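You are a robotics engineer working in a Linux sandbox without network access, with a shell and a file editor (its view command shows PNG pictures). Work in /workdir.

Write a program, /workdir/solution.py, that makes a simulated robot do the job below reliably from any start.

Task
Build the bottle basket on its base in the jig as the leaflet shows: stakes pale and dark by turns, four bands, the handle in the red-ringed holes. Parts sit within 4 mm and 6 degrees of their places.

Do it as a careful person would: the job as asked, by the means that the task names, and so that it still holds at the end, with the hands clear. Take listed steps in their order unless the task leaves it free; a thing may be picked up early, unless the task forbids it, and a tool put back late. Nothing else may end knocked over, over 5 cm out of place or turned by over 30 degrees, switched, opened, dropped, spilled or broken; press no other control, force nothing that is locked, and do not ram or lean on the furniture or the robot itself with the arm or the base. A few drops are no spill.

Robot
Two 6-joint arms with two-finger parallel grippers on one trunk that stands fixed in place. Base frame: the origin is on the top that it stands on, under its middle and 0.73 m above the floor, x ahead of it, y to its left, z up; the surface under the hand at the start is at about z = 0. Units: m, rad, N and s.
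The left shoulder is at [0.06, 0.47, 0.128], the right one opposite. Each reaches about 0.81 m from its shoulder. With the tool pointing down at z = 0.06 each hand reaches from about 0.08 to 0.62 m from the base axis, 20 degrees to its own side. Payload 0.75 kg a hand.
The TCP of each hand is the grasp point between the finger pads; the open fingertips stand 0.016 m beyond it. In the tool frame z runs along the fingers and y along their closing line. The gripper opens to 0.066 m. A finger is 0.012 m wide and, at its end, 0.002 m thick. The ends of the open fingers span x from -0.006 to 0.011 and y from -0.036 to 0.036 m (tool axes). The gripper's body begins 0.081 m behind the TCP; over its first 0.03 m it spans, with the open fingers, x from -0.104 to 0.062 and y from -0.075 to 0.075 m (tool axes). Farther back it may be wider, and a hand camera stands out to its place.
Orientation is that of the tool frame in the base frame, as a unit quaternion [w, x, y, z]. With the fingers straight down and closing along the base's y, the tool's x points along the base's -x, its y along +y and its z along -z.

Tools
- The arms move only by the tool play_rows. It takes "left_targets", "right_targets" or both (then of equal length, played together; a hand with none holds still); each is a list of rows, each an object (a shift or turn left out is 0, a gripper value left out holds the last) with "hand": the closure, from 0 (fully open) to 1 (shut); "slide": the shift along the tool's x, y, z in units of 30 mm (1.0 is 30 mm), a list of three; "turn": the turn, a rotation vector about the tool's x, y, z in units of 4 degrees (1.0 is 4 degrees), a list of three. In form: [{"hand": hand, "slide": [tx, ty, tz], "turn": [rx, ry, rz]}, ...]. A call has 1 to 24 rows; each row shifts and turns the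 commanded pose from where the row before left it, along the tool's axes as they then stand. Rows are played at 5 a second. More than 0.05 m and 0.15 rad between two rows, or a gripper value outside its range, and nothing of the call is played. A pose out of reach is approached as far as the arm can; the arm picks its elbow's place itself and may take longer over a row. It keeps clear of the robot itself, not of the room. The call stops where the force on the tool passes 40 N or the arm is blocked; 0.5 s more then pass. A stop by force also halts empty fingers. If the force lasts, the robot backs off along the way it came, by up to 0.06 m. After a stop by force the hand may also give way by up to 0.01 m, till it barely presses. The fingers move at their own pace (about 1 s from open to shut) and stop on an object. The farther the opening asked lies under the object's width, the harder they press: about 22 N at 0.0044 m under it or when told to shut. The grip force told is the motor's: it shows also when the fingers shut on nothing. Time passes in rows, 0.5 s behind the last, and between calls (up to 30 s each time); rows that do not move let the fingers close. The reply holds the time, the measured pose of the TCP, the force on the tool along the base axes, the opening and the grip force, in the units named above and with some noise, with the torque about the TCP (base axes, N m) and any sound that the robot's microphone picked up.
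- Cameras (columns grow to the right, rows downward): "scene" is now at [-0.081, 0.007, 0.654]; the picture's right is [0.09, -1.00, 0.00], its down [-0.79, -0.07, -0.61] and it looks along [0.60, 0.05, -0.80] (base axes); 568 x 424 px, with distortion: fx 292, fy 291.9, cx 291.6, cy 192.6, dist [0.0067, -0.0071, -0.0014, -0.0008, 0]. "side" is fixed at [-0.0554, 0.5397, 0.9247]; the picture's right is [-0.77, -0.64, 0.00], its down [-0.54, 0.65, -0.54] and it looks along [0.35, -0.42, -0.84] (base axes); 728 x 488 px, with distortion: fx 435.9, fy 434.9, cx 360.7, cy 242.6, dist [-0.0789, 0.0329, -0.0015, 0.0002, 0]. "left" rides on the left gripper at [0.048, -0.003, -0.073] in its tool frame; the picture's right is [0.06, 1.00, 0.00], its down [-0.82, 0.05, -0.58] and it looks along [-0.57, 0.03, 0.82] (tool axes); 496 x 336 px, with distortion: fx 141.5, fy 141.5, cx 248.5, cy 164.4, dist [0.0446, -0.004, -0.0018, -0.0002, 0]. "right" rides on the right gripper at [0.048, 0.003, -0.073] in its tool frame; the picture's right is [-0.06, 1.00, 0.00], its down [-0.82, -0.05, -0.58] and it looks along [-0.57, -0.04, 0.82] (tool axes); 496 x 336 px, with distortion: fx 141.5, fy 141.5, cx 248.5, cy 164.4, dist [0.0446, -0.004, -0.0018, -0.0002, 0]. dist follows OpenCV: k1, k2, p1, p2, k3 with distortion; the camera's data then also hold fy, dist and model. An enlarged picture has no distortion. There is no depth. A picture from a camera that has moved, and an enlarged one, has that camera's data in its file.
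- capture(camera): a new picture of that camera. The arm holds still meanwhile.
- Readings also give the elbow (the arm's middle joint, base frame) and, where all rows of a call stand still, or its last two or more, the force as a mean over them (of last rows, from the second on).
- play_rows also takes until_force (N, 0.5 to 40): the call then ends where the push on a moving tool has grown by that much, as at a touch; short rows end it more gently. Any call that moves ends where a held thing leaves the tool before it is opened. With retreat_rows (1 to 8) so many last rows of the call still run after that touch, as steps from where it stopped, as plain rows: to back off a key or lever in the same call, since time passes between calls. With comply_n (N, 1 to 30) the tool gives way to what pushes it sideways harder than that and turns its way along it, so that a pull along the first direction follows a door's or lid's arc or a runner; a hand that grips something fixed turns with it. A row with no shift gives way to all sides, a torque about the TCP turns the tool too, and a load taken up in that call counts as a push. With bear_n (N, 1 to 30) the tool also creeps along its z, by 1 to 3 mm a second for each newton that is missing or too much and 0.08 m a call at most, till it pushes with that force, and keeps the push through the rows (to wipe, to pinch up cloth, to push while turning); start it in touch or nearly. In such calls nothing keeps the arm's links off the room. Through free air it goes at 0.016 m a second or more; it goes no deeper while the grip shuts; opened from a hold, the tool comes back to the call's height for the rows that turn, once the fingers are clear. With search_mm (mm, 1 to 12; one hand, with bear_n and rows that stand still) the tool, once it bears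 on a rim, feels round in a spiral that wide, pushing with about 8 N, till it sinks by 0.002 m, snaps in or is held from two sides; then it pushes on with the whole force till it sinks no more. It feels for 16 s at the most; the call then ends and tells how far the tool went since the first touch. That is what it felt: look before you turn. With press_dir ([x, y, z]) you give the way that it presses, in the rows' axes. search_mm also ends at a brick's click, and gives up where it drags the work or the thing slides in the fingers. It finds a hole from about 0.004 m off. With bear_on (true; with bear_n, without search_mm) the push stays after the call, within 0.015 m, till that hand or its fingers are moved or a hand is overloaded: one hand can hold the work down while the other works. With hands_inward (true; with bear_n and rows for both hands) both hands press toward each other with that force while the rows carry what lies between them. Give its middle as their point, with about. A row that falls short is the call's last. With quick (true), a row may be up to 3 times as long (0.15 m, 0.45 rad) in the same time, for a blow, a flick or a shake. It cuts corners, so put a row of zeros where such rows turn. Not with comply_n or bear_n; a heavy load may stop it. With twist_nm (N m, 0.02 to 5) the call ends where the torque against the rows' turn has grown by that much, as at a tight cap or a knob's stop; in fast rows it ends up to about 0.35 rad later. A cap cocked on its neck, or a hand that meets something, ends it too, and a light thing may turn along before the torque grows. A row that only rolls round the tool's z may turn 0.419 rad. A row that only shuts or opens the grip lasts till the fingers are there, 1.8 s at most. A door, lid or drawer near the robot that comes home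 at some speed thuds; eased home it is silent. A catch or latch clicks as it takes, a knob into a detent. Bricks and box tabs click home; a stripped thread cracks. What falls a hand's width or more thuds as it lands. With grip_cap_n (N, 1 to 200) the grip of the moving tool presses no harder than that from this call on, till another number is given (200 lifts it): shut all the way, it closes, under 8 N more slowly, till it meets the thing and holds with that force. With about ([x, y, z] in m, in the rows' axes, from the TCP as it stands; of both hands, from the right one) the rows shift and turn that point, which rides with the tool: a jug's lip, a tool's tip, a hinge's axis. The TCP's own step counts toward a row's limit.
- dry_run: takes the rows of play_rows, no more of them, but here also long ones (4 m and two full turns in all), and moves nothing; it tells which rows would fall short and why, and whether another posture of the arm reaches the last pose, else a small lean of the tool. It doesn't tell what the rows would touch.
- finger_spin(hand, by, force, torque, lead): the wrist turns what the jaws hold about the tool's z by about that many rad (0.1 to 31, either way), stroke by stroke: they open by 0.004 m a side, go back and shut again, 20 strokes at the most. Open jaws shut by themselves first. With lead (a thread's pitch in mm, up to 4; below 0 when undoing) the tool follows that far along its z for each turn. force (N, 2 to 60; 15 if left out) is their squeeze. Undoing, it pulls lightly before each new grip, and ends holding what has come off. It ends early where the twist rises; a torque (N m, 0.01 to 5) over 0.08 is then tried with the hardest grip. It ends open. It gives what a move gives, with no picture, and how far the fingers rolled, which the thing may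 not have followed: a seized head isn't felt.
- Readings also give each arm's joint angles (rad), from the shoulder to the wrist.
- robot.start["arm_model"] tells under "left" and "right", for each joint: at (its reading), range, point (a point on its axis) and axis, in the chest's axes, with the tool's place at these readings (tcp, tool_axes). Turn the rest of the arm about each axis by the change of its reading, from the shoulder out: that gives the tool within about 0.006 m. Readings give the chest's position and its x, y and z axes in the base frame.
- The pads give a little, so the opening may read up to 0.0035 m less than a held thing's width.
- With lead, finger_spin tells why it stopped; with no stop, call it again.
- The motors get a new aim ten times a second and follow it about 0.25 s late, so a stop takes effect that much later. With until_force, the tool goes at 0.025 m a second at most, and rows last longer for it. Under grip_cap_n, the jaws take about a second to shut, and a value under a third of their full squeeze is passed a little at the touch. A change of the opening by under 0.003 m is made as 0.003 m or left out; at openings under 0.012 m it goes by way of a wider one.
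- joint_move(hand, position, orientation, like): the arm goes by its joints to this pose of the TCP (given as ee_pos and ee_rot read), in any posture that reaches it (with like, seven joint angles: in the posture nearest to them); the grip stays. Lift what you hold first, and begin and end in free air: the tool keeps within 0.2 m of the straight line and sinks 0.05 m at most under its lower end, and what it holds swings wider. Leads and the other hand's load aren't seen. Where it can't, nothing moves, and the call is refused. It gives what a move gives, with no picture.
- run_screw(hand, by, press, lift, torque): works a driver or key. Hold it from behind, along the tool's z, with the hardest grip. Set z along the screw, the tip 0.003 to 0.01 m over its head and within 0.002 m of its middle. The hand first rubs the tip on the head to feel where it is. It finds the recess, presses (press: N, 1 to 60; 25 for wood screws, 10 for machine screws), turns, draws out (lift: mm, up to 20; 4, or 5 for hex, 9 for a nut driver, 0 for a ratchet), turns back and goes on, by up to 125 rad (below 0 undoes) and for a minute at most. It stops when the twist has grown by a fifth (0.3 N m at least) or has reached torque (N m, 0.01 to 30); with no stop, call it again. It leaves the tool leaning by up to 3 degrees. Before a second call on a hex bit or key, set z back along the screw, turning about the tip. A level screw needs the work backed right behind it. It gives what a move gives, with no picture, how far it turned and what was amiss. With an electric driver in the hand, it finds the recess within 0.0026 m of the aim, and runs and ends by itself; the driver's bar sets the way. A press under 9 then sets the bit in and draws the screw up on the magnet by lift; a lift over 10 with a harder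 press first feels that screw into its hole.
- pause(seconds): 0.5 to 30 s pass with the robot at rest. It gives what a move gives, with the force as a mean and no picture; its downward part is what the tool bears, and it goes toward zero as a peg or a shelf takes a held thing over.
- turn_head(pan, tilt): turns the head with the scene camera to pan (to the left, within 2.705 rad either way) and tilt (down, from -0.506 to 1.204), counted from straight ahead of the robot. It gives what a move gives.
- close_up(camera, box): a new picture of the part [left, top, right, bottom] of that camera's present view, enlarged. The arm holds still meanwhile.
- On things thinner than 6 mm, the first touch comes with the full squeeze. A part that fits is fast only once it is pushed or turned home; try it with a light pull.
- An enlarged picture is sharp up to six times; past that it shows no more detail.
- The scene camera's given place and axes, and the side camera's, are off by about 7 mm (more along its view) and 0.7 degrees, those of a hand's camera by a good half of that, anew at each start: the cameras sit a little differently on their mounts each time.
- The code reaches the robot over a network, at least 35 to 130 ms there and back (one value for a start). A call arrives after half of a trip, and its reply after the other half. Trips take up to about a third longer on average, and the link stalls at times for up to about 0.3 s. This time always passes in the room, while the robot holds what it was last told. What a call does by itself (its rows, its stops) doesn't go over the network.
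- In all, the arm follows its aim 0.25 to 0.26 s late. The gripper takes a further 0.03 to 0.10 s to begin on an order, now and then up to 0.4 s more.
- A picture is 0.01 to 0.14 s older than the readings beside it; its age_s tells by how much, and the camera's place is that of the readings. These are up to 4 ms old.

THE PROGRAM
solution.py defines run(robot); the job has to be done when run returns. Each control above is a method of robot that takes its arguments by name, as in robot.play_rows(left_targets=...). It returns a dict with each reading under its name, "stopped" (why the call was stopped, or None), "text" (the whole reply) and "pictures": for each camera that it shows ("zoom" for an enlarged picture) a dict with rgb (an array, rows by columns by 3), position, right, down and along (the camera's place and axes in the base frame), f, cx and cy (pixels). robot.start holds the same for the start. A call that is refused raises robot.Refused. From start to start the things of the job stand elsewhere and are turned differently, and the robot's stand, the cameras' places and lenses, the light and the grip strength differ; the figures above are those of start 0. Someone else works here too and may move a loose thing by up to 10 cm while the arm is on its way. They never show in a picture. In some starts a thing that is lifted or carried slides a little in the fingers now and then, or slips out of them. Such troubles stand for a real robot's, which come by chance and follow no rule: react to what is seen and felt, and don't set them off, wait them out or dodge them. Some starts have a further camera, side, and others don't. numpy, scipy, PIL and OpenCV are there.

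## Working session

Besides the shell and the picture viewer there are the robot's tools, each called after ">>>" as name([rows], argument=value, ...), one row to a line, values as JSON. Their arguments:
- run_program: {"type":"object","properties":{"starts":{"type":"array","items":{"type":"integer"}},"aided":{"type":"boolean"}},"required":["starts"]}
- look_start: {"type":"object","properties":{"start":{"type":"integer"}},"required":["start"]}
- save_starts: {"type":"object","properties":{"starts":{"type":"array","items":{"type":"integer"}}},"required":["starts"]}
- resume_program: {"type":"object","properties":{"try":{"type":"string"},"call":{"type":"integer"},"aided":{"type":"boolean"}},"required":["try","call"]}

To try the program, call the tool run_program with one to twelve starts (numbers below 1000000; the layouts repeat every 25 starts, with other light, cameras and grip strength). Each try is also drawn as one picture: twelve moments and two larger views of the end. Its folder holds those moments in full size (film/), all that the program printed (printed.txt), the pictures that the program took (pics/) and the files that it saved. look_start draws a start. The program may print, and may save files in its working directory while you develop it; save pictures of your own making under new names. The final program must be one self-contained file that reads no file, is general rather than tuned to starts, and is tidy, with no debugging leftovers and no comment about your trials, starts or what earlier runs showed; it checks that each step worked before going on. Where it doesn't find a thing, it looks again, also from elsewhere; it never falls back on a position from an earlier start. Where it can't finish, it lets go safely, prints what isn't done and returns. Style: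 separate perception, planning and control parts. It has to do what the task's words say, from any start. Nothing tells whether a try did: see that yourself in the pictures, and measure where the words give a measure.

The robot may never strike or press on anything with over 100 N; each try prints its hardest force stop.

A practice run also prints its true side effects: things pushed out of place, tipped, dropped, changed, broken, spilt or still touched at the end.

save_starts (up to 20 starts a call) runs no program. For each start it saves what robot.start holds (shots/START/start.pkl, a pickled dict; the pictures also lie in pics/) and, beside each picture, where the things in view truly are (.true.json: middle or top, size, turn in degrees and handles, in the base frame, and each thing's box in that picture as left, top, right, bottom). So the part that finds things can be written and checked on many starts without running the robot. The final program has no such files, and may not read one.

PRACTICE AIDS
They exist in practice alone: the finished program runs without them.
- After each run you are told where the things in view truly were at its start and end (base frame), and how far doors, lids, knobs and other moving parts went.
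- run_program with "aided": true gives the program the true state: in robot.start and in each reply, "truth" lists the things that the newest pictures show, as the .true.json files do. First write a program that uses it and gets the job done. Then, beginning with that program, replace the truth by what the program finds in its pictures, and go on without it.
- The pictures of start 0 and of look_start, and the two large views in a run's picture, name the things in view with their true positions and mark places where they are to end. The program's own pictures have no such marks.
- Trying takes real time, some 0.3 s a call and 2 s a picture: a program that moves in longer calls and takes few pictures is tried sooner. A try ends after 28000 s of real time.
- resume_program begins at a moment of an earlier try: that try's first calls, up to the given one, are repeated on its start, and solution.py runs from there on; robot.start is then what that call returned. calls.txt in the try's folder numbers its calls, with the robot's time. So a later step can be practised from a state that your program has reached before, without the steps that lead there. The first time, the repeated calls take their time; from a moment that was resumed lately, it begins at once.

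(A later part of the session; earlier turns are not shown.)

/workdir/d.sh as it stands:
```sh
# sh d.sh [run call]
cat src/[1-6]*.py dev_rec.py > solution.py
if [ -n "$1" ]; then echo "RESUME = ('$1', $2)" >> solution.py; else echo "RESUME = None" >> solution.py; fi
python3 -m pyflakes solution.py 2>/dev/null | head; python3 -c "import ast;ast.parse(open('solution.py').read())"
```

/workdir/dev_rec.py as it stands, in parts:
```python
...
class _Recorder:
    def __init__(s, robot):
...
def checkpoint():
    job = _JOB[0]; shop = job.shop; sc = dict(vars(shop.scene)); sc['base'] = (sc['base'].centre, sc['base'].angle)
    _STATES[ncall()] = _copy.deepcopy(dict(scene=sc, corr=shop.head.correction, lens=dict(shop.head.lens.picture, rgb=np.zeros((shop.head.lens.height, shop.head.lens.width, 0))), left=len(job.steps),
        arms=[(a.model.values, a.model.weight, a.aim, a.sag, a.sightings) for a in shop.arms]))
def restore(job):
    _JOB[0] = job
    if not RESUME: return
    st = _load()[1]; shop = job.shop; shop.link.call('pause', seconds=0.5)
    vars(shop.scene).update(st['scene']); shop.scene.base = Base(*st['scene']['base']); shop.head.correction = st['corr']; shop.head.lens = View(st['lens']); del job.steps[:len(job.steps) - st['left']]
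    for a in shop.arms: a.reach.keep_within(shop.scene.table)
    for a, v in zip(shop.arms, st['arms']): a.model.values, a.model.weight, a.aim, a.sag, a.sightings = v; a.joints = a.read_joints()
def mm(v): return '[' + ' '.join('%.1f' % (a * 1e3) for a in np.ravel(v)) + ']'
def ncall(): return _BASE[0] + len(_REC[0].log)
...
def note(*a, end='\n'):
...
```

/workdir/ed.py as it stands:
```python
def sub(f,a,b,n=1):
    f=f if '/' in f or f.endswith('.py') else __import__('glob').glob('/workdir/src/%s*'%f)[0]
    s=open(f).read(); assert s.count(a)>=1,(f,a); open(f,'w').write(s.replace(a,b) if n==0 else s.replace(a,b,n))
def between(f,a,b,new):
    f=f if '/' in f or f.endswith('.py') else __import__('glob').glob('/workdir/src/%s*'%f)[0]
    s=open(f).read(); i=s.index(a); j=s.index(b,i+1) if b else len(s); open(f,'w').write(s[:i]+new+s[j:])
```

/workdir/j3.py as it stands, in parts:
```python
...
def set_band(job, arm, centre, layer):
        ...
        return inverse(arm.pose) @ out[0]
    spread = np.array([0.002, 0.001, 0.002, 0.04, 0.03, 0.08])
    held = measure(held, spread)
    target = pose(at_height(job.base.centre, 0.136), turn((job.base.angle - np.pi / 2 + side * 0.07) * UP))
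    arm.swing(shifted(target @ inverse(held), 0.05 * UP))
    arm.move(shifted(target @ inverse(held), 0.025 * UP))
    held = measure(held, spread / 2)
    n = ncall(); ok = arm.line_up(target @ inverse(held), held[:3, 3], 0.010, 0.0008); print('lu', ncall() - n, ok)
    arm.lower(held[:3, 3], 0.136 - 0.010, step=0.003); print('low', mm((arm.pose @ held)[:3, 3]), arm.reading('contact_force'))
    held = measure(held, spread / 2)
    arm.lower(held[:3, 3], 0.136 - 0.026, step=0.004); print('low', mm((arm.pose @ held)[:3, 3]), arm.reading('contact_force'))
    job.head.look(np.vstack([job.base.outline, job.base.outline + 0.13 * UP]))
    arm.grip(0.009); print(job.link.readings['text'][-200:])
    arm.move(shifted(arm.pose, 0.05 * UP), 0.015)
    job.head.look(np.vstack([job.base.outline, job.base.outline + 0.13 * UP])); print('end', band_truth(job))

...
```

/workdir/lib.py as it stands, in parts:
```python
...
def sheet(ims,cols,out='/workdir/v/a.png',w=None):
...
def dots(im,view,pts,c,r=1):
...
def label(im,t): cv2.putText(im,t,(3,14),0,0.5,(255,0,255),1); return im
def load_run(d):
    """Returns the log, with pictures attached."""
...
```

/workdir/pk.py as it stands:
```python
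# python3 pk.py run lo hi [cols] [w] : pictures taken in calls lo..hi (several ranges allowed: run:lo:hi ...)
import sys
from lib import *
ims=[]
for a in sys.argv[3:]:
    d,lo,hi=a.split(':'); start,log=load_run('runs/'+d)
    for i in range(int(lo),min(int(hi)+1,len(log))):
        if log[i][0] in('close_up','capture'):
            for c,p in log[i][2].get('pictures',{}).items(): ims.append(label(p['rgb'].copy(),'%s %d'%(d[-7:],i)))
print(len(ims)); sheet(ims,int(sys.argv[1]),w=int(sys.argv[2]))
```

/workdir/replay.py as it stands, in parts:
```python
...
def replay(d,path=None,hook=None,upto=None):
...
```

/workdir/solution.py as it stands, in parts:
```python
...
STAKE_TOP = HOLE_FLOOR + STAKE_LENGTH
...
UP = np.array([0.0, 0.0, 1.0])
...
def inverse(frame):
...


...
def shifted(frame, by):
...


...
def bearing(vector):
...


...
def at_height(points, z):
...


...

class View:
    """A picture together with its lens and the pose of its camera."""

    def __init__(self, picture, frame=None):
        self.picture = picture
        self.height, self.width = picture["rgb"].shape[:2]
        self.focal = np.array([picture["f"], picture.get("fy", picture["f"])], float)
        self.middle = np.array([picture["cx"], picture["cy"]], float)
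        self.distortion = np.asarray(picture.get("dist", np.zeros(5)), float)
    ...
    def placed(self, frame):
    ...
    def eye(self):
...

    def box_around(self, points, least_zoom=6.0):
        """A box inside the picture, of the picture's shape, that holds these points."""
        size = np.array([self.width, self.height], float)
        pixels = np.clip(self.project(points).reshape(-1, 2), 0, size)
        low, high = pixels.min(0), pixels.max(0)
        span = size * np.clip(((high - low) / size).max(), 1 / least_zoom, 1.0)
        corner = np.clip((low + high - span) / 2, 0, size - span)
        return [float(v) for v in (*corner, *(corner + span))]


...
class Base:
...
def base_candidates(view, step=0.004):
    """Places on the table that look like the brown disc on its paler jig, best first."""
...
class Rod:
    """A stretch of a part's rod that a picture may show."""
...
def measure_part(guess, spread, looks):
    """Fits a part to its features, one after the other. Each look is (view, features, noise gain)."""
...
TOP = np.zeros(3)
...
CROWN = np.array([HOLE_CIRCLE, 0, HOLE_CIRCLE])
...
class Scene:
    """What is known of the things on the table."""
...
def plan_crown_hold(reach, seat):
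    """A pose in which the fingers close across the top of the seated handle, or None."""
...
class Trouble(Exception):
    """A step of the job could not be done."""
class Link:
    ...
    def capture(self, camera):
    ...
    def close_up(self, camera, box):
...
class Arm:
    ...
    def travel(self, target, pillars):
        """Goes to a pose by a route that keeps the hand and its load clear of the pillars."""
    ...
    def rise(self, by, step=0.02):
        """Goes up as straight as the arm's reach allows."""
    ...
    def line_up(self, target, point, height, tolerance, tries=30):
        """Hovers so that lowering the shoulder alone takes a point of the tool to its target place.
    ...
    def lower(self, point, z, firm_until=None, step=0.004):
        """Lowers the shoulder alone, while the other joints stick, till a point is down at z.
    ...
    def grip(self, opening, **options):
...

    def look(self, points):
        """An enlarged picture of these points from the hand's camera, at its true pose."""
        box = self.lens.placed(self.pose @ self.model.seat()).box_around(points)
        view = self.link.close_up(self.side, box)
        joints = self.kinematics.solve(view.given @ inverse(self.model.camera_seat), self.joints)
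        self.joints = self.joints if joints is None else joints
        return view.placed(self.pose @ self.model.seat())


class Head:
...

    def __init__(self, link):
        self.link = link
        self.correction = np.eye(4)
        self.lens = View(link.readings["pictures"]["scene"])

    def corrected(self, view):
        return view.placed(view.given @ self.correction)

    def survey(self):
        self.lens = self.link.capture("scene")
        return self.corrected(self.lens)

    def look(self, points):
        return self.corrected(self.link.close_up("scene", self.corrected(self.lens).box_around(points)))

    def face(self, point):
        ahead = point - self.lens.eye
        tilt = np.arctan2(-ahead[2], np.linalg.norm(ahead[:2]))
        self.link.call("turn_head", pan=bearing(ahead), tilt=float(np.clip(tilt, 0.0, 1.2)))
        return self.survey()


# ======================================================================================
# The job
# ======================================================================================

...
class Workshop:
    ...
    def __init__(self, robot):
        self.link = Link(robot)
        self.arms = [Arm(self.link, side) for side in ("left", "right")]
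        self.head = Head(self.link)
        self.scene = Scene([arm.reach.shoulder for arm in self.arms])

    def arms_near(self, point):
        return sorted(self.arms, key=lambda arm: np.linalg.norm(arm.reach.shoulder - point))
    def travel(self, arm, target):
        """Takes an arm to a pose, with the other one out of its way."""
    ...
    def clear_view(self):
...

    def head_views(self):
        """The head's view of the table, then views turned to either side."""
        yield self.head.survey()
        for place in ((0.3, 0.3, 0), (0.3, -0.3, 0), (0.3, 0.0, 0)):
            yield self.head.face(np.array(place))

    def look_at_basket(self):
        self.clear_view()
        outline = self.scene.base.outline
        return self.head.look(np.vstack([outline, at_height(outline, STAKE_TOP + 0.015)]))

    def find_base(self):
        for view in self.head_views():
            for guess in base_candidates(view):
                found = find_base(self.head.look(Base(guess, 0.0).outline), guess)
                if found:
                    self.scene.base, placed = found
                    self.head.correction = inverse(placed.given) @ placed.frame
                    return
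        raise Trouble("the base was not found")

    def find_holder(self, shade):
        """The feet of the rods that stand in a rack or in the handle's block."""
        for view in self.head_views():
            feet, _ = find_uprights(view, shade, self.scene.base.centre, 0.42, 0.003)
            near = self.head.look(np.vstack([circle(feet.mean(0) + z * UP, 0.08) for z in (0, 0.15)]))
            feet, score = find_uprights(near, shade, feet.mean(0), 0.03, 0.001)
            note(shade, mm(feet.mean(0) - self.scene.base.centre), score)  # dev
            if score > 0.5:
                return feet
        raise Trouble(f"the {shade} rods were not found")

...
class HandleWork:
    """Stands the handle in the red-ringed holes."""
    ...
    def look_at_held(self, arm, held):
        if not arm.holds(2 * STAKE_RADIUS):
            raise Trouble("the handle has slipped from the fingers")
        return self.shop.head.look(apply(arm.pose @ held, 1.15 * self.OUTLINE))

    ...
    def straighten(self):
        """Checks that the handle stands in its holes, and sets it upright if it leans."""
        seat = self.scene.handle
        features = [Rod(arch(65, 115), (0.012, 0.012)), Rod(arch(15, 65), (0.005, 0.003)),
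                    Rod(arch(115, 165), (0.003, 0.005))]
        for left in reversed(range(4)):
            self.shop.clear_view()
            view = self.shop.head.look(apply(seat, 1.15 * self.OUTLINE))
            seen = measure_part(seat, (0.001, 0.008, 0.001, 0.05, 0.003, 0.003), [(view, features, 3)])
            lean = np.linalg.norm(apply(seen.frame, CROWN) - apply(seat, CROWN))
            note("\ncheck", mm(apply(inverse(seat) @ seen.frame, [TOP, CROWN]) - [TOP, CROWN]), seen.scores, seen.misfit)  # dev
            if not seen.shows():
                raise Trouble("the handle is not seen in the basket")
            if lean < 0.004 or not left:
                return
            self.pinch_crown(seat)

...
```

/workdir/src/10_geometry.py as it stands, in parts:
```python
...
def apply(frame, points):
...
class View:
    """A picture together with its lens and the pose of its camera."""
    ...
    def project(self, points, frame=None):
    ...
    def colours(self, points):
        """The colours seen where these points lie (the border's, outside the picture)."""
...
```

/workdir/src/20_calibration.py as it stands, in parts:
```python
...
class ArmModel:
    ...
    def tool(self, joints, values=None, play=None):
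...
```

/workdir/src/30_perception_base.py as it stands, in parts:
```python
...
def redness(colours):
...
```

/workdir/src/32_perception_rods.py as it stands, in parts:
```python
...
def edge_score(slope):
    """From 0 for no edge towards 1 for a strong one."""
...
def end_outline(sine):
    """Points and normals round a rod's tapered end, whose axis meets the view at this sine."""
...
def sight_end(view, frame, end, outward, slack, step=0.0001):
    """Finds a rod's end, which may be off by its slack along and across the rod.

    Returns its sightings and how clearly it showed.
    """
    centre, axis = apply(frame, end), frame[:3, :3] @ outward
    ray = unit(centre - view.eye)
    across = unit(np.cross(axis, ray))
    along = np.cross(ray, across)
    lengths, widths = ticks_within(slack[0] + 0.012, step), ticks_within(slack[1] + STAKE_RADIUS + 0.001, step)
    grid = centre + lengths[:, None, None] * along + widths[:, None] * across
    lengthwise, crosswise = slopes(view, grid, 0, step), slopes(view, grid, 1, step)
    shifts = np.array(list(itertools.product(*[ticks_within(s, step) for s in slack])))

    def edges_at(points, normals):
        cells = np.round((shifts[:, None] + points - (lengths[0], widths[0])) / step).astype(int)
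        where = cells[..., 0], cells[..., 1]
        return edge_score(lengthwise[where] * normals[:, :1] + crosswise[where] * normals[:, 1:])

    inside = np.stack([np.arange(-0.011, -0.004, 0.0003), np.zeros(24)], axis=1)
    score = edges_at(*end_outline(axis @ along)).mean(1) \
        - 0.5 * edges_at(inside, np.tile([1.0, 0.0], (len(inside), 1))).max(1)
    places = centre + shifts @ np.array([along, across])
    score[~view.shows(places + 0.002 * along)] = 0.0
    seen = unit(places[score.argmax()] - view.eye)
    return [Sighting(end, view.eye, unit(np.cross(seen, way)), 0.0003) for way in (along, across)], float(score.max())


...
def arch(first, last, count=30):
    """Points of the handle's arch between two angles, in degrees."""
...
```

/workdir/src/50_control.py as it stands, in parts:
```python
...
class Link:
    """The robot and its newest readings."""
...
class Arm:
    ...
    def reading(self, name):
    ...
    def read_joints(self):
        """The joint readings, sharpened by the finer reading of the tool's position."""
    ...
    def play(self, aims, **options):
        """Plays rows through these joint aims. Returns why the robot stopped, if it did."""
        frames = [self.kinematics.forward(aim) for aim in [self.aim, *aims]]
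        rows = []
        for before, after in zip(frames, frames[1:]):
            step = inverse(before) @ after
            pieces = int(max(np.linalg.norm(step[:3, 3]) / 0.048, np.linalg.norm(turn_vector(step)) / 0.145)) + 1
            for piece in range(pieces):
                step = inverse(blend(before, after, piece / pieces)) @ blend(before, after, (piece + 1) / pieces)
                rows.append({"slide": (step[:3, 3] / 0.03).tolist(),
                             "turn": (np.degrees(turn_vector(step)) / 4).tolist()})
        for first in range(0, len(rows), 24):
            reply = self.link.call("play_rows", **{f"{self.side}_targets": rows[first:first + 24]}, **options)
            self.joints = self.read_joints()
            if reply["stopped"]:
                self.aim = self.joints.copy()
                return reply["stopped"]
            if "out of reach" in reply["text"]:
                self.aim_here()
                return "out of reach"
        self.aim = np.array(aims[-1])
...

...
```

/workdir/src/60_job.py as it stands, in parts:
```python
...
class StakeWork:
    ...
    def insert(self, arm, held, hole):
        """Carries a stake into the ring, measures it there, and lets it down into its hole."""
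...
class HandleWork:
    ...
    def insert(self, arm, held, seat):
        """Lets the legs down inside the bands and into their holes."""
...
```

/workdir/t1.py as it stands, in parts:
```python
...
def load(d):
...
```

View /workdir/v/a.png

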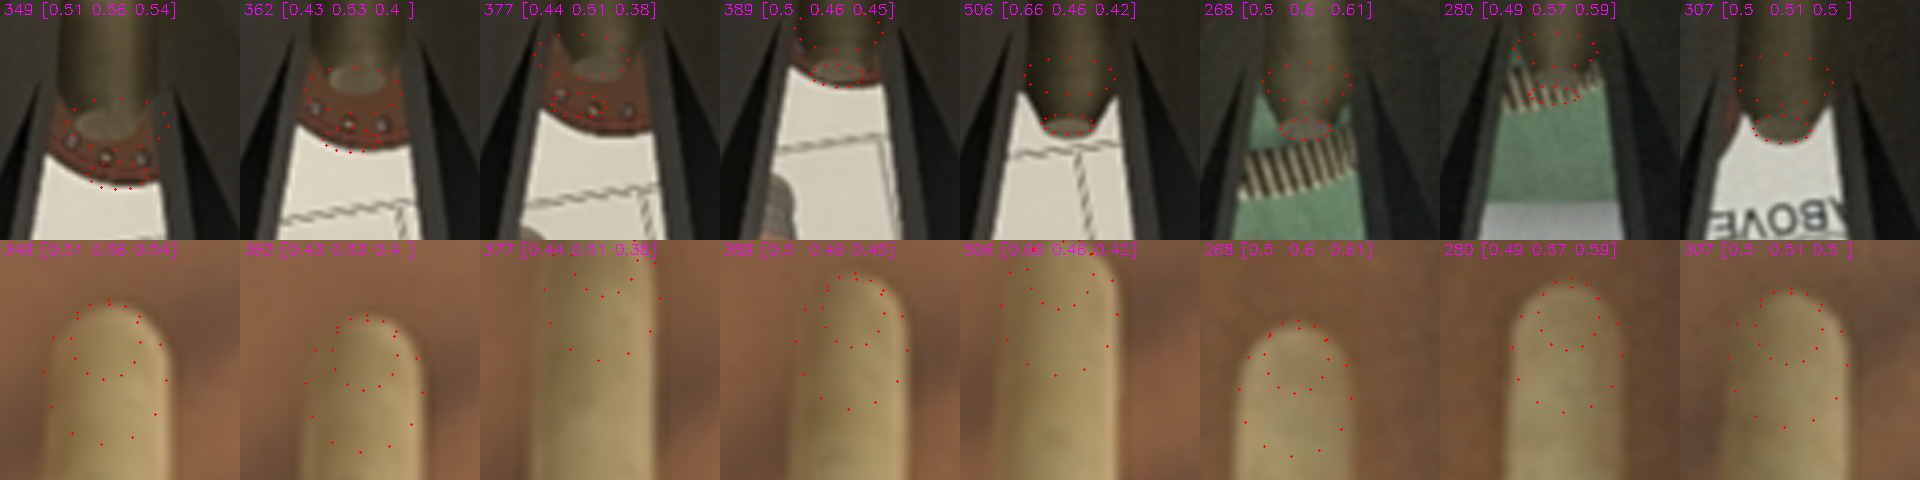

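```bash
cd /workdir && python3 - <<'E'
import sys; sys.path.insert(0,'/workdir')
from ed import *
between('32','''    def edges_at(points, normals):
        cells''','    places = centre + shifts','''    tint = redness(view.colours(grid))

    def cells(points):
        found = np.round((shifts[:, None] + points - (lengths[0], widths[0])) / step).astype(int)
        return found[..., 0], found[..., 1]

    def edges_at(points, normals):
        where = cells(points)
        return edge_score(lengthwise[where] * normals[:, :1] + crosswise[where] * normals[:, 1:])

    inside = np.stack([np.arange(-0.011, -0.004, 0.0003), np.zeros(24)], axis=1)
    taper = np.array(list(itertools.product(np.linspace(-0.003, 0, 5), (-0.001, 0, 0.001))))
    score = edges_at(*end_outline(axis @ along)).mean(1) \\
        - 0.5 * edges_at(inside, np.tile([1.0, 0.0], (len(inside), 1))).max(1) \\
        - np.clip(np.abs(tint[cells(taper)] - tint[cells(inside[:8])].mean(1, keepdims=True)) - 0.08, 0, 0.3).mean(1) \\
        - 0.04 * (shifts[:, 0] / slack[0]) ** 2
''')
E
python3 t17.py
```

```text
v/meas_018_start1.pkl
   104 [0.2 -0.3 1.1 2.6 0.4 1.1] [0.61 0.6  0.56] 0.8 vs old [1.3 0.8 6.4 -2.7 0.0 6.5]
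v/meas_018_start16.pkl
   110 [0.2 0.6 -0.1 1.6 0.8 -0.1] [0.64 0.6  0.54] 0.7 vs old [0.3 0.4 1.8 -0.8 -0.0 1.8]
   268 [0.2 -1.1 0.8 -0.4 -1.5 0.8] [0.5  0.6  0.61] 1.2 vs old [-0.1 -0.2 -3.8 1.8 0.1 -3.7]
   280 [-0.3 -0.6 -2.0 -1.5 0.5 -2.0] [0.48 0.57 0.58] 1.2 vs old [0.0 -0.3 0.5 -0.3 0.1 0.5]
   307 [0.1 -1.2 0.8 -2.0 -0.8 0.8] [0.5  0.51 0.5 ] 2.1 vs old [-0.0 -0.3 -0.2 0.0 0.2 -0.2]
   457 [0.0 -1.3 1.1 -2.5 -1.8 1.1] [0.67 0.45 0.47] 2.2 vs old [0.0 -0.4 -0.1 0.3 0.2 -0.0]
   484 [0.1 -1.1 0.7 -2.2 -1.9 0.7] [0.61 0.65 0.52] 1.2 vs old [0.2 -0.7 0.5 -0.2 0.1 0.5]
v/meas_018_start3.pkl
   110 [0.2 0.7 -0.1 0.9 0.8 -0.1] [0.73 0.67 0.63] 0.8 vs old [0.5 1.0 1.7 -0.8 -0.1 1.7]
   323 [0.1 -1.0 0.2 0.8 -1.9 0.2] [0.6  0.42 0.57] 1.4 vs old [-0.0 -0.1 -0.0 -0.1 0.1 -0.0]
   349 [0.1 -0.9 0.6 -1.3 -0.7 0.6] [0.45 0.54 0.54] 1.6 vs old [-0.2 -0.3 -3.3 1.2 0.2 -3.3]
   362 [-0.3 -0.4 -2.8 0.6 0.3 -2.8] [0.4  0.51 0.43] 1.2 vs old [-0.4 -0.2 -4.4 1.8 0.1 -4.4]
   377 [-0.8 -0.3 -3.5 -4.0 -0.4 -3.5] [0.37 0.5  0.4 ] 2.0 vs old [-0.2 -0.4 -4.3 2.1 0.4 -4.3]
   389 [-0.4 -0.3 -3.5 -1.1 0.7 -3.5] [0.49 0.46 0.45] 1.8 vs old [0.0 -0.4 -0.4 0.3 0.3 -0.4]
   506 [-0.2 -0.9 0.6 -4.9 -1.6 0.6] [0.66 0.46 0.41] 1.4 vs old [0.0 -0.2 -0.1 0.0 0.2 -0.1]
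   529 [0.1 -0.8 0.2 -0.1 -1.7 0.2] [0.56 0.65 0.48] 1.4 vs old [-0.0 -0.1 -0.0 0.0 0.1 -0.0]
v/meas_018_start4.pkl
   100 [-0.1 -1.1 0.3 0.7 -1.5 0.3] [0.67 0.67 0.64] 1.1 vs old [0.3 0.6 1.5 -0.7 0.0 1.5]
   152 [-0.1 -0.9 0.3 2.5 -0.4 0.3] [0.67 0.65 0.62] 2.1 vs old [0.4 1.2 1.4 -0.7 -0.1 1.4]
   254 [-0.0 -0.1 -0.9 0.7 -1.0 -0.9] [0.53 0.5  0.6 ] 0.5 vs old [0.0 -0.1 -0.5 0.4 0.1 -0.5]
v/meas_018_start5.pkl
   84 [-0.1 -0.1 0.1 -1.2 0.0 0.1] [0.68 0.71 0.66] 0.7 vs old [0.0 -0.1 1.3 -0.7 0.0 1.3]
   99 [-0.0 -0.1 0.1 -0.3 -0.1 0.1] [0.64 0.71 0.64] 1.0 vs old [-0.1 0.0 -0.9 0.5 -0.1 -0.9]
   158 [0.1 -0.4 1.0 0.8 -0.4 1.0] [0.68 0.67 0.64] 1.4 vs old [0.2 0.8 1.8 -0.9 -0.2 1.8]
   213 [0.0 -0.4 0.4 0.3 -0.5 0.4] [0.71 0.69 0.64] 1.0 vs old [1.5 0.9 8.3 -3.5 -0.2 8.4]
v/meas_018_start6.pkl
   105 [-0.0 0.9 -0.1 0.5 0.1 -0.1] [0.6  0.6  0.49] 1.1 vs old [0.0 0.4 0.2 -0.1 -0.2 0.2]
   183 [-0.2 0.1 0.6 -2.9 -0.3 0.7] [0.6  0.62 0.49] 1.2 vs old [0.0 0.7 0.1 -0.1 -0.2 0.1]
```

```bash
cd /workdir && cat > t18.py <<'E'
from lib import *
ims=[]
for d in ('018_start16','018_start3','018_start6'):
    for m in pickle.load(open('v/meas_%s.pkl'%d,'rb')):
        if m['fn']=='straighten' or (m['fn']=='measure_held' and m['cls']=='HandleWork' and d=='018_start16'):
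            v=View(*m['views'][0]); im=v.picture['rgb'].copy()
            dots(im,v,apply(m['guess'],arch(0,180,13)),(0,255,0),1.2); dots(im,v,apply(m['frame'],arch(0,180,13)),(0,0,255),1.2)
            ims.append(label(im,'%s %d %s'%(d[4:],m['call'],np.round(m['scores'],2))))
sheet(ims,4,w=480)
E
python3 t18.py
```

```text
(no output)
```

View /workdir/v/a.png

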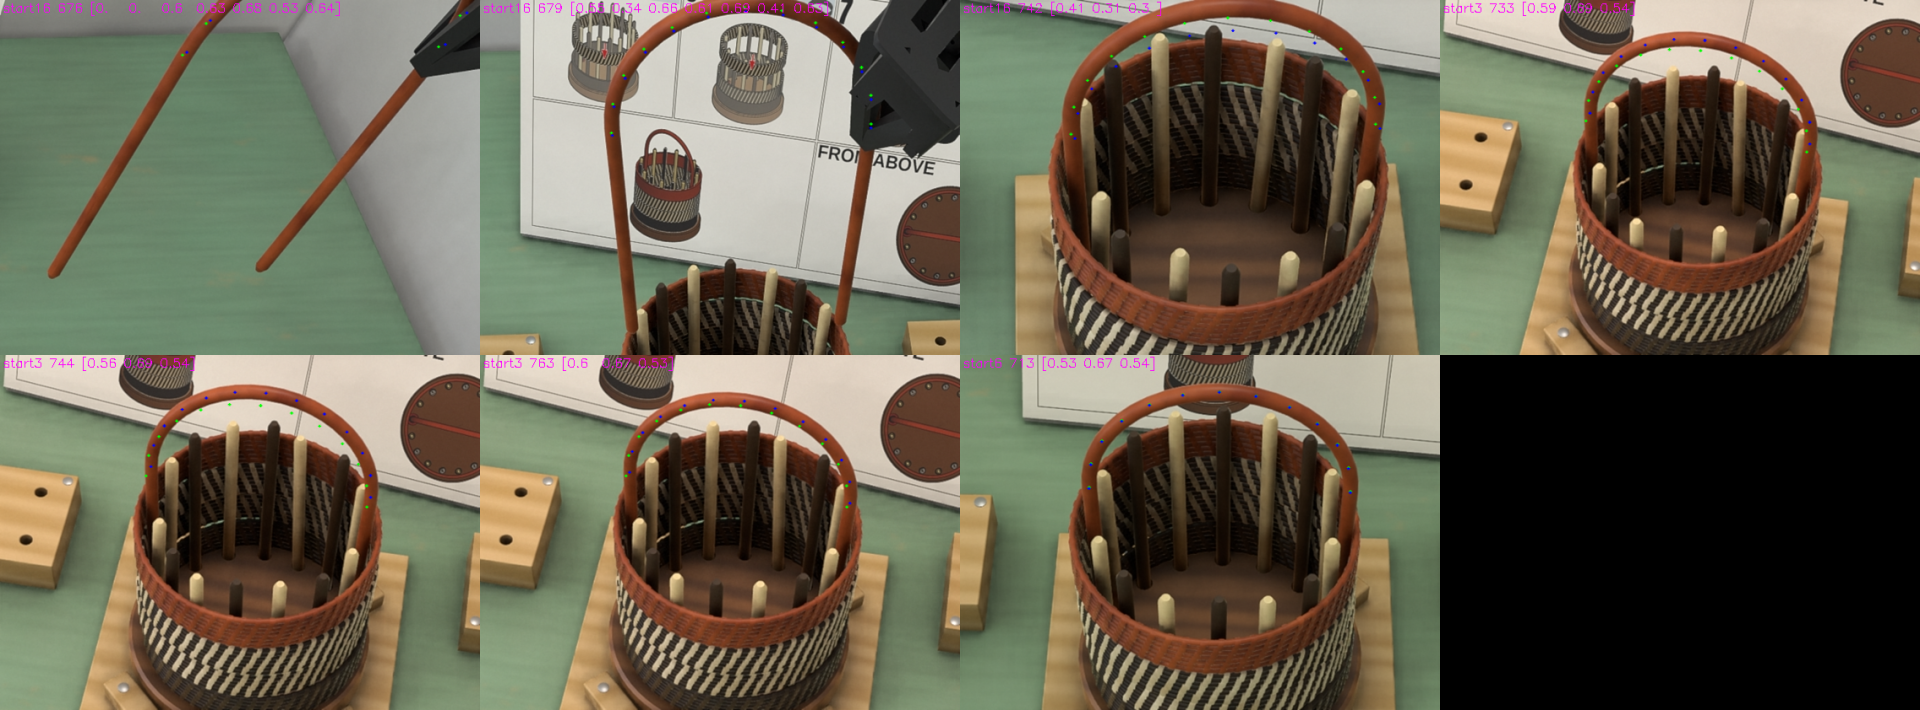

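```bash
cd /workdir && cat > t19.py <<'E'
from lib import *
for d,cs in (('018_start16',(675,678,742)),('018_start3',(733,))):
    start,log=load_run('runs/'+d)
    lens=[View(r['pictures']['scene']) for n,a,r in log if n=='capture' and a['camera']=='scene'][-1]
    print(d,lens.width,lens.height,lens.focal,lens.middle,lens.distortion,start['head pan, tilt'])
    for c in cs:
        n,a,r=log[c]; z=View(r['pictures']['zoom']); 
        cor=np.array([[0,0],[z.width,0],[0,z.height],[z.width,z.height]],float); rays=np.c_[(cor-z.middle)/z.focal,np.ones(4)]
        print(c,a,z.width,z.height,z.focal,z.middle,'\n   ',np.round(lens.project(apply(z.given,rays))).tolist())
E
python3 t19.py
```

```text
018_start16 568 424 [321.  320.9] [291.6 192.6] [ 0.0067 -0.0071 -0.0014 -0.0008  0.    ] [-0.052, 1.164]
675 {'camera': 'scene', 'box': [428.75897039648373, 0.0, 560.0169715753016, 97.98132482362458]} 568 421 [1378.9 1378.9] [-587.8  825.9] 
    [[429.0, -0.0], [560.0, 0.0], [429.0, 98.0], [561.0, 98.0]]
678 {'camera': 'scene', 'box': [222.6041929394786, 0.0, 363.587134956681, 105.24078770298205]} 568 421 [1290.9 1290.9] [277.6 771.7] 
    [[222.0, -0.0], [364.0, 0.0], [222.0, 105.0], [364.0, 105.0]]
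742 {'camera': 'scene', 'box': [245.1239157891573, 71.85999479686873, 340.6250795429986, 143.1495959088911]} 568 421 [1905.5 1905.5] [276.2 714.8] 
    [[245.0, 72.0], [341.0, 72.0], [245.0, 143.0], [341.0, 143.0]]
018_start3 568 424 [242.6 242.5] [291.6 192.6] [ 0.0067 -0.0071 -0.0014 -0.0008  0.    ] [0.159, 1.093]
733 {'camera': 'scene', 'box': [248.8128972907498, 96.22748334164082, 343.4795639574164, 166.89415000830746]} 568 421 [1448.2 1448.2] [256.5 574.2] 
    [[249.0, 96.0], [344.0, 96.0], [249.0, 167.0], [344.0, 167.0]]
```

```bash
cd /workdir && cat > t20.py <<'E'
from replay import *
import io,contextlib
L=[]
def hook(m,r):
    oc=m.Link.call
    def call(self,tool,**k):
        rep=oc(self,tool,**k); n=len(r.log)-1
        if n>=720 and m._JOB[0]:
            sh=m._JOB[0].shop
            for a in sh.arms:
                if a.side+'_targets' in k:
                    p=a.model.tool(a.read_joints()); L.append('%d %s rows %d %s op %.1f F %s z %s'%(n,a.side,len(k[a.side+'_targets']),m.mm(p[:3,3]+0.008*p[:3,2]-sh.scene.base.centre),a.opening*1e3,a.reading('contact_force'),np.round(p[:3,2],2)))
        return rep
    m.Link.call=call
with contextlib.redirect_stdout(io.StringIO()): replay('runs/018_start3',hook=hook)
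print('\n'.join(L))
E
python3 t20.py
```

```text
720 right rows 1 [0.4 -57.7 140.4] op 5.5 F [3.6, 7.6, 0.8] z [ 0.31  0.38 -0.87]
721 right rows 6 [1.0 -58.3 136.6] op 5.5 F [0.3, 0.0, 3.3] z [ 0.31  0.37 -0.87]
722 right rows 1 [0.8 -58.6 133.8] op 5.5 F [-1.9, -2.9, 2.5] z [ 0.31  0.37 -0.88]
723 right rows 1 [1.3 -57.6 132.3] op 5.5 F [0.4, 1.5, 2.8] z [ 0.31  0.37 -0.88]
724 right rows 1 [0.9 -58.9 125.1] op 5.5 F [-2.2, -4.9, -0.1] z [ 0.3   0.36 -0.88]
726 right rows 1 [0.8 -57.9 117.7] op 5.5 F [2.9, 6.9, 0.9] z [ 0.31  0.37 -0.88]
727 right rows 1 [0.4 -58.5 120.3] op 5.5 F [4.0, 8.3, 0.4] z [ 0.31  0.37 -0.88]
728 right rows 1 [0.5 -58.3 120.6] op 5.5 F [2.1, 3.7, -0.4] z [ 0.31  0.37 -0.88]
729 right rows 1 [0.4 -58.0 120.9] op 5.5 F [-1.3, 0.0, -1.6] z [ 0.31  0.37 -0.87]
730 right rows 1 [0.9 -57.6 121.4] op 20.4 F [0.1, -0.5, -1.1] z [ 0.31  0.38 -0.87]
731 right rows 5 [-8.7 -76.1 164.3] op 20.4 F [3.7, 5.8, 0.5] z [ 0.32  0.38 -0.87]
732 right rows 12 [40.1 -476.1 280.6] op 20.4 F [4.2, 0.3, 3.4] z [ 0.4   0.09 -0.91]
734 left rows 1 [34.3 349.0 280.7] op 44.6 F [1.4, 0.1, 1.6] z [ 0.39 -0.07 -0.92]
735 left rows 11 [0.4 2.4 215.6] op 44.6 F [-6.7, 6.7, -4.4] z [ 0.   -0.17 -0.99]
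736 left rows 2 [-0.4 2.9 200.0] op 44.6 F [7.3, -8.6, 3.4] z [ 0.03 -0.2  -0.98]
737 left rows 1 [-0.8 3.3 199.6] op 44.6 F [2.3, -2.7, -0.4] z [ 0.03 -0.2  -0.98]
738 left rows 1 [-1.5 3.0 200.6] op 44.6 F [6.5, -7.9, 3.9] z [ 0.03 -0.21 -0.98]
739 left rows 9 [-0.3 -0.3 177.8] op 44.6 F [-2.0, 3.1, 0.3] z [ 0.   -0.18 -0.98]
740 left rows 1 [-0.5 -0.5 176.1] op 5.8 F [-4.8, 6.5, 0.3] z [-0.   -0.17 -0.98]
741 left rows 1 [-0.7 -1.2 176.0] op 29.8 F [1.4, -3.1, 1.8] z [-0.   -0.18 -0.98]
742 left rows 3 [-1.8 -0.8 217.9] op 29.8 F [-5.7, 8.1, -5.2] z [-0.   -0.18 -0.98]
743 left rows 11 [40.1 341.5 280.6] op 29.8 F [4.2, -1.0, 3.4] z [ 0.39 -0.08 -0.92]
745 left rows 1 [39.8 341.6 280.2] op 44.9 F [0.9, 0.3, 0.9] z [ 0.39 -0.08 -0.92]
746 left rows 12 [-2.0 0.0 218.5] op 44.9 F [-7.0, 8.1, -5.0] z [-0.   -0.17 -0.99]
747 left rows 2 [-3.1 2.5 201.5] op 44.9 F [6.7, -8.0, 3.4] z [ 0.03 -0.21 -0.98]
748 left rows 1 [-3.4 2.7 201.2] op 44.9 F [6.1, -8.5, 4.3] z [ 0.03 -0.21 -0.98]
749 left rows 1 [-3.3 2.6 201.3] op 44.9 F [6.7, -8.7, 3.5] z [ 0.03 -0.21 -0.98]
750 left rows 1 [-3.4 2.7 201.4] op 44.9 F [3.7, -5.9, 1.8] z [ 0.03 -0.21 -0.98]
751 left rows 1 [-4.4 3.4 201.1] op 44.9 F [-1.3, 1.1, -2.6] z [ 0.02 -0.21 -0.98]
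752 left rows 1 [-4.0 3.5 205.6] op 44.9 F [-4.6, 5.0, -2.9] z [ 0.03 -0.21 -0.98]
753 left rows 1 [-1.3 2.8 204.7] op 44.9 F [-0.8, 0.8, -0.4] z [ 0.04 -0.22 -0.98]
754 left rows 1 [-2.0 4.0 201.5] op 44.9 F [1.3, -2.1, 2.8] z [ 0.03 -0.21 -0.98]
755 left rows 1 [-3.2 4.4 201.4] op 44.9 F [-2.6, 3.5, -1.6] z [ 0.03 -0.21 -0.98]
756 left rows 1 [-2.9 4.2 200.0] op 44.9 F [-6.3, 7.4, -4.6] z [ 0.03 -0.2  -0.98]
757 left rows 1 [-3.1 2.3 200.5] op 44.9 F [-2.9, 3.8, -1.4] z [ 0.03 -0.21 -0.98]
758 left rows 7 [0.7 -0.4 177.8] op 44.9 F [-4.9, 4.6, -1.8] z [ 0.   -0.18 -0.98]
759 left rows 1 [0.7 -1.4 177.8] op 5.8 F [-3.3, 2.8, 0.0] z [ 0.   -0.18 -0.98]
760 left rows 1 [0.2 -1.7 178.0] op 29.8 F [-1.7, 2.3, -1.3] z [-0.   -0.18 -0.98]
761 left rows 2 [-1.3 -0.6 218.7] op 29.8 F [-6.5, 8.1, -5.9] z [-0.   -0.18 -0.98]
762 left rows 11 [36.8 344.4 278.4] op 29.8 F [4.4, -2.0, 3.6] z [ 0.39 -0.08 -0.92]
```

```bash
cd /workdir && python3 - <<'E'
import sys; sys.path.insert(0,'/workdir')
from ed import *
sub('10','''    def box_around(self, points, least_zoom=6.0):
        """A box inside the picture, of the picture's shape, that holds these points."""
        size = np.array([self.width, self.height], float)
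        pixels = np.clip(self.project(points).reshape(-1, 2), 0, size)
        low, high = pixels.min(0), pixels.max(0)
        span = size * np.clip(((high - low) / size).max(), 1 / least_zoom, 1.0)
''','''    def box_around(self, points, margin):
        """A box inside the picture, of the picture's shape, that holds these points and a margin."""
        size = np.array([self.width, self.height], float)
        pixels = self.project(points)
        rim = self.focal * margin / np.linalg.norm(np.asarray(points) - self.eye, axis=1, keepdims=True)
        low, high = np.clip((pixels - rim).min(0), 0, size), np.clip((pixels + rim).max(0), 0, size)
        span = size * np.clip(((high - low) / size).max(), 1 / SHARPEST_ZOOM, 1.0)
''')
sub('10','''class View:''','''SHARPEST_ZOOM = 6


class View:''')
sub('50','''    def look(self, points):
        """An enlarged''','''    def look(self, points, margin=0.0):
        """An enlarged''')
sub('50','.box_around(points)\n','.box_around(points, margin)\n')
between('50','''    def __init__(self, link):
        self.link = link
        self.correction''',None,'''    def __init__(self, link):
        self.link = link
        self.correction = np.eye(4)
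        self.lens = View(link.readings["pictures"]["scene"])
        self.target = None

    def corrected(self, view):
        return view.placed(view.given @ self.correction)

    def survey(self):
        self.lens = self.link.capture("scene")
        return self.corrected(self.lens)

    def look(self, points, margin=0.0):
        return self.corrected(self.link.close_up("scene", self.corrected(self.lens).box_around(points, margin)))

    def face(self, point):
        if np.array_equal(point, self.target):
            return
        ahead = point - self.lens.eye
        tilt = np.arctan2(-ahead[2], np.linalg.norm(ahead[:2]))
        self.link.call("turn_head", pan=bearing(ahead), tilt=float(np.clip(tilt, 0.0, 1.2)))
        self.target = point
        self.survey()
''')
between('60','    def head_views(self):','    def find_holder(','''    def head_views(self):
        """The head's view of the table's middle, then views turned to either side."""
        for aside in (0.0, 0.3, -0.3):
            self.head.face(self.middle + (-0.2 * abs(aside), aside, 0))
            yield self.head.survey()

    def look_from_head(self, points, margin):
        """An enlarged picture from the direction in which the head camera was levelled."""
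        self.head.face(self.middle)
        return self.head.look(points, margin)

    def look_at_basket(self):
        self.clear_view()
        outline = self.scene.base.outline
        return self.look_from_head(np.vstack([outline, at_height(outline, STAKE_TOP)]), 0.012)

    def find_base(self):
        for view in self.head_views():
            for guess in base_candidates(view):
                found = find_base(self.head.look(Base(guess, 0.0).outline), guess)
                if found:
                    self.scene.base, placed = found
                    self.head.correction = inverse(placed.given) @ placed.frame
                    self.middle = self.head.target
                    return
        raise Trouble("the base was not found")

''')
sub('60','''        self.scene = Scene([arm.reach.shoulder for arm in self.arms])
''','''        self.scene = Scene([arm.reach.shoulder for arm in self.arms])
        self.middle = np.array([0.35, 0.04, 0.04])      # where the head looks to see the work
''')
sub('60','self.shop.head.look(apply(arm.pose @ held, 1.15 * self.OUTLINE))','self.shop.look_from_head(apply(arm.pose @ held, self.OUTLINE), 0.02)')
sub('60','self.shop.head.look(apply(seat, 1.15 * self.OUTLINE))','self.shop.look_from_head(apply(seat, self.OUTLINE), 0.025)')
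sub('dev_rec.py',"left=len(job.steps),","left=len(job.steps), middle=shop.middle, target=shop.head.target,")
sub('dev_rec.py',"    for a in shop.arms: a.reach","    shop.middle = st.get('middle', shop.middle); shop.head.target = st.get('target', shop.middle)\n    for a in shop.arms: a.reach")
E
python3 -c "
import pickle;print(sorted(pickle.load(open('/workdir/runs/018_start3/states.pkl','rb'))['states']))"
cat > exp.py <<'E'

def _exp(self):
    seat=self.scene.handle; shop=self.shop
    feats=[Rod(arch(65, 115), (0.012, 0.012)), Rod(arch(15, 65), (0.005, 0.003)), Rod(arch(115, 165), (0.003, 0.005))]
    def head(tag):
        view = shop.look_from_head(apply(seat, self.OUTLINE), 0.025)
        seen = measure_part(seat, (0.001, 0.008, 0.001, 0.05, 0.003, 0.003), [(view, feats, 3)])
        note(tag, mm(apply(seen.frame, CROWN)-apply(seat,CROWN)), seen.scores, end=' ')
    def hand(arm,tag):
        view=arm.look(apply(seat,arch(0,180)),0.02)
        seen = measure_part(seat, (0.001, 0.008, 0.001, 0.05, 0.003, 0.003), [(view, [Rod(arch(75, 125), (0.012, 0.012))], 1)])
        note(tag, mm(apply(seen.frame, CROWN)-apply(seat,CROWN)), seen.scores, end=' ')
    shop.clear_view(); head('first')
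    for arm in shop.arms:
        tool0=plan_crown_hold(arm.reach,seat)
        for dx in (-4,-2,0,2,4,0,-2,-4):
            tool=shifted(tool0,(dx*1e-3,0,0))
            arm.grip(0.045); shop.travel(arm, shifted(tool, 0.04 * UP))
            arm.line_up(tool, TOP, 0.025, 0.0006); arm.lower(TOP, tool[2, 3]); arm.grip(0.0)
            note('\n',ncall(),arm.side,dx,'tcp',mm(apply(arm.pose,(0,0,0.008))-apply(seat,CROWN)),end=' '); head('pinched')
            arm.grip(0.03); arm.rise(0.04); hand(arm,'hand'); shop.clear_view(); head('free')
HandleWork.straighten=_exp
E
sh d.sh 018_start3 732; cat exp.py >> solution.py
```

```text
[11, 33, 56, 96, 143, 177, 201, 238, 260, 263, 313, 334, 404, 435, 469, 492, 518, 542, 545, 579, 608, 635, 668, 732, 764]
```

>>> resume_program(try="018_start3", call=732, aided=true)

```text
start 3: the program ran to its end; ended at 1085 s after 274 calls; force stops 0; side effects: none; picture: runs/019_start3/film.png
truly, at the start (base frame, m): pale stake middle [0.4, 0.311, 0.069], turned -90.0 degrees; pale stake middle [0.44, 0.311, 0.069], turned -90.0 degrees; pale stake middle [0.4, 0.277, 0.069], turned -90.0 degrees; pale stake middle [0.44, 0.277, 0.069], turned -90.0 degrees; pale stake middle [0.4, 0.243, 0.069], turned -90.0 degrees; pale stake middle [0.441, 0.242, 0.069], turned -90.0 degrees; pale stake middle [0.399, 0.208, 0.069], turned -90.0 degrees; pale stake middle [0.44, 0.209, 0.069], turned -90.0 degrees; dark stake middle [0.4, -0.091, 0.069], turned -90.0 degrees; dark stake middle [0.44, -0.091, 0.069], turned -90.0 degrees; dark stake middle [0.4, -0.125, 0.069], turned -90.0 degrees; dark stake middle [0.44, -0.125, 0.069], turned -90.0 degrees; dark stake middle [0.4, -0.159, 0.069], turned -90.0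 degrees; dark stake middle [0.44, -0.159, 0.069], turned -90.0 degrees; black woven band middle [0.147, -0.041, 0.012], turned -74.0 degrees; striped woven band middle [0.242, 0.463, 0.012], turned 166.0 degrees
truly, at the end (base frame, m): pale stake middle [0.377, 0.005, 0.073], turned -91.0 degrees; pale stake middle [0.409, 0.081, 0.073], turned -128.0 degrees; pale stake middle [0.407, 0.04, 0.073], turned -68.0 degrees; pale stake middle [0.378, 0.111, 0.073], turned -127.0 degrees; pale stake middle [0.333, 0.006, 0.073], turned -80.0 degrees; pale stake middle [0.302, 0.082, 0.073], turned -95.0 degrees; pale stake middle [0.301, 0.037, 0.073], turned -120.0 degrees; pale stake middle [0.334, 0.11, 0.073], turned -112.0 degrees; dark stake middle [0.396, 0.018, 0.073], turned -81.0 degrees; dark stake middle [0.314, 0.018, 0.073], turned -77.0 degrees; dark stake middle [0.414, 0.059, 0.073], turned -78.0 degrees; dark stake middle [0.3, 0.06, 0.073], turned -78.0 degrees; dark stake middle [0.397, 0.1, 0.073], turned -46.0 degrees; dark stake middle [0.315, 0.099, 0.073], turned -69.0 degrees; black woven band middle [0.356, 0.057, 0.038], turned -145.0 degrees; striped woven band middle [0.356, 0.057, 0.086], turned -125.0 degrees
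The basket is built.

 calls 1006
```

```bash
cd /workdir && cat runs/019_start3/notes.txt; python3 pk.py 4 480 019_start3:0:40
```

```text
first [7.3 -1.0 -0.2] [0.58 0.70 0.54] 
 742 left -4 tcp [-4.3 0.4 -1.7] pinched [-11.7 1.5 -0.7] [0.39 0.35 0.23] hand [-3.5 0.0 -0.0] [0.66] free [-3.6 -0.7 -0.2] [0.60 0.65 0.52] 
 758 left -2 tcp [-0.6 -1.2 -0.5] pinched [0.4 -0.7 -0.2] [0.42 0.67 0.55] hand [-5.2 -0.0 -0.0] [0.63] free [-5.7 -0.8 -0.2] [0.59 0.65 0.52] 
 775 left 0 tcp [-0.0 -0.8 -3.2] pinched [5.3 -1.7 -0.0] [0.41 0.73 0.54] hand [4.2 0.0 -0.0] [0.60] free [4.3 -1.1 -0.2] [0.60 0.67 0.53] 
 795 left 2 tcp [2.6 -0.5 0.1] pinched [3.6 -1.2 -0.2] [0.42 0.70 0.54] hand [8.9 -0.0 0.0] [0.65] free [8.7 -1.2 -0.2] [0.57 0.70 0.54] 
 806 left 4 tcp [4.1 0.1 -2.0] pinched [5.2 -1.2 -0.2] [0.42 0.71 0.55] hand [9.1 -0.0 -0.0] [0.63] free [8.8 -1.2 -0.3] [0.57 0.69 0.54] 
 833 left 0 tcp [-0.9 -1.2 -0.2] pinched [0.3 -1.1 -0.3] [0.44 0.64 0.55] hand [8.8 -0.0 0.0] [0.65] free [8.8 -0.8 -0.2] [0.57 0.70 0.54] 
 851 left -2 tcp [-0.5 -1.8 -0.8] pinched [0.8 -0.9 -0.2] [0.42 0.66 0.55] hand [3.5 0.0 -0.0] [0.61] free [3.0 -1.0 -0.1] [0.61 0.66 0.53] 
 871 left -4 tcp [-4.1 -1.8 -0.5] pinched [-2.9 -1.0 -0.3] [0.39 0.70 0.55] hand [-7.9 0.0 -0.0] [0.58] free [-8.2 -0.9 -0.3] [0.57 0.59 0.50] 
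 892 right -4 tcp [-5.2 0.0 -4.7] pinched [-2.6 0.0 -0.0] [0.36 0.55 0.53] hand [-7.3 -4.7 -7.2] [0.44] free [-7.0 -1.1 -0.3] [0.59 0.63 0.52] 
 908 right -2 tcp [0.5 -1.3 -1.0] pinched [2.1 -0.8 -0.3] [0.34 0.55 0.54] hand [7.6 3.0 5.3] [0.41] free [8.6 -1.0 -0.2] [0.57 0.69 0.53] 
 919 right 0 tcp [0.2 -0.6 -4.2] pinched [4.7 0.2 0.1] [0.38 0.53 0.53] hand [-9.2 -4.9 -7.1] [0.46] free [-8.5 -1.0 -0.3] [0.57 0.60 0.51] 
 936 right 2 tcp [2.5 0.3 -3.3] pinched [3.1 -1.0 -0.2] [0.33 0.56 0.53] hand [-6.7 -3.0 -4.5] [0.47] free [-6.3 -0.9 -0.3] [0.59 0.64 0.53] 
 948 right 4 tcp [5.3 0.1 -2.3] pinched [6.4 -0.9 -0.2] [0.33 0.61 0.54] hand [5.9 0.3 0.4] [0.53] free [6.1 -0.8 -0.2] [0.59 0.69 0.53] 
 964 right 0 tcp [-0.0 -0.6 -2.7] pinched [1.1 -0.8 -0.3] [0.35 0.55 0.54] hand [4.1 1.7 2.6] [0.50] free [5.4 -0.8 -0.2] [0.59 0.69 0.53] 
 979 right -2 tcp [-2.3 -0.6 0.6] pinched [-1.4 -0.5 -0.2] [0.31 0.59 0.53] hand [-2.1 -0.5 -0.8] [0.56] free [-1.0 -0.7 -0.1] [0.61 0.64 0.54] 
 1000 right -4 tcp [-2.7 0.8 -4.1] pinched [2.0 0.4 0.1] [0.34 0.50 0.53] hand [-0.5 0.2 0.3] [0.53] free [0.2 -0.7 -0.2] [0.61 0.62 0.53] 7
```

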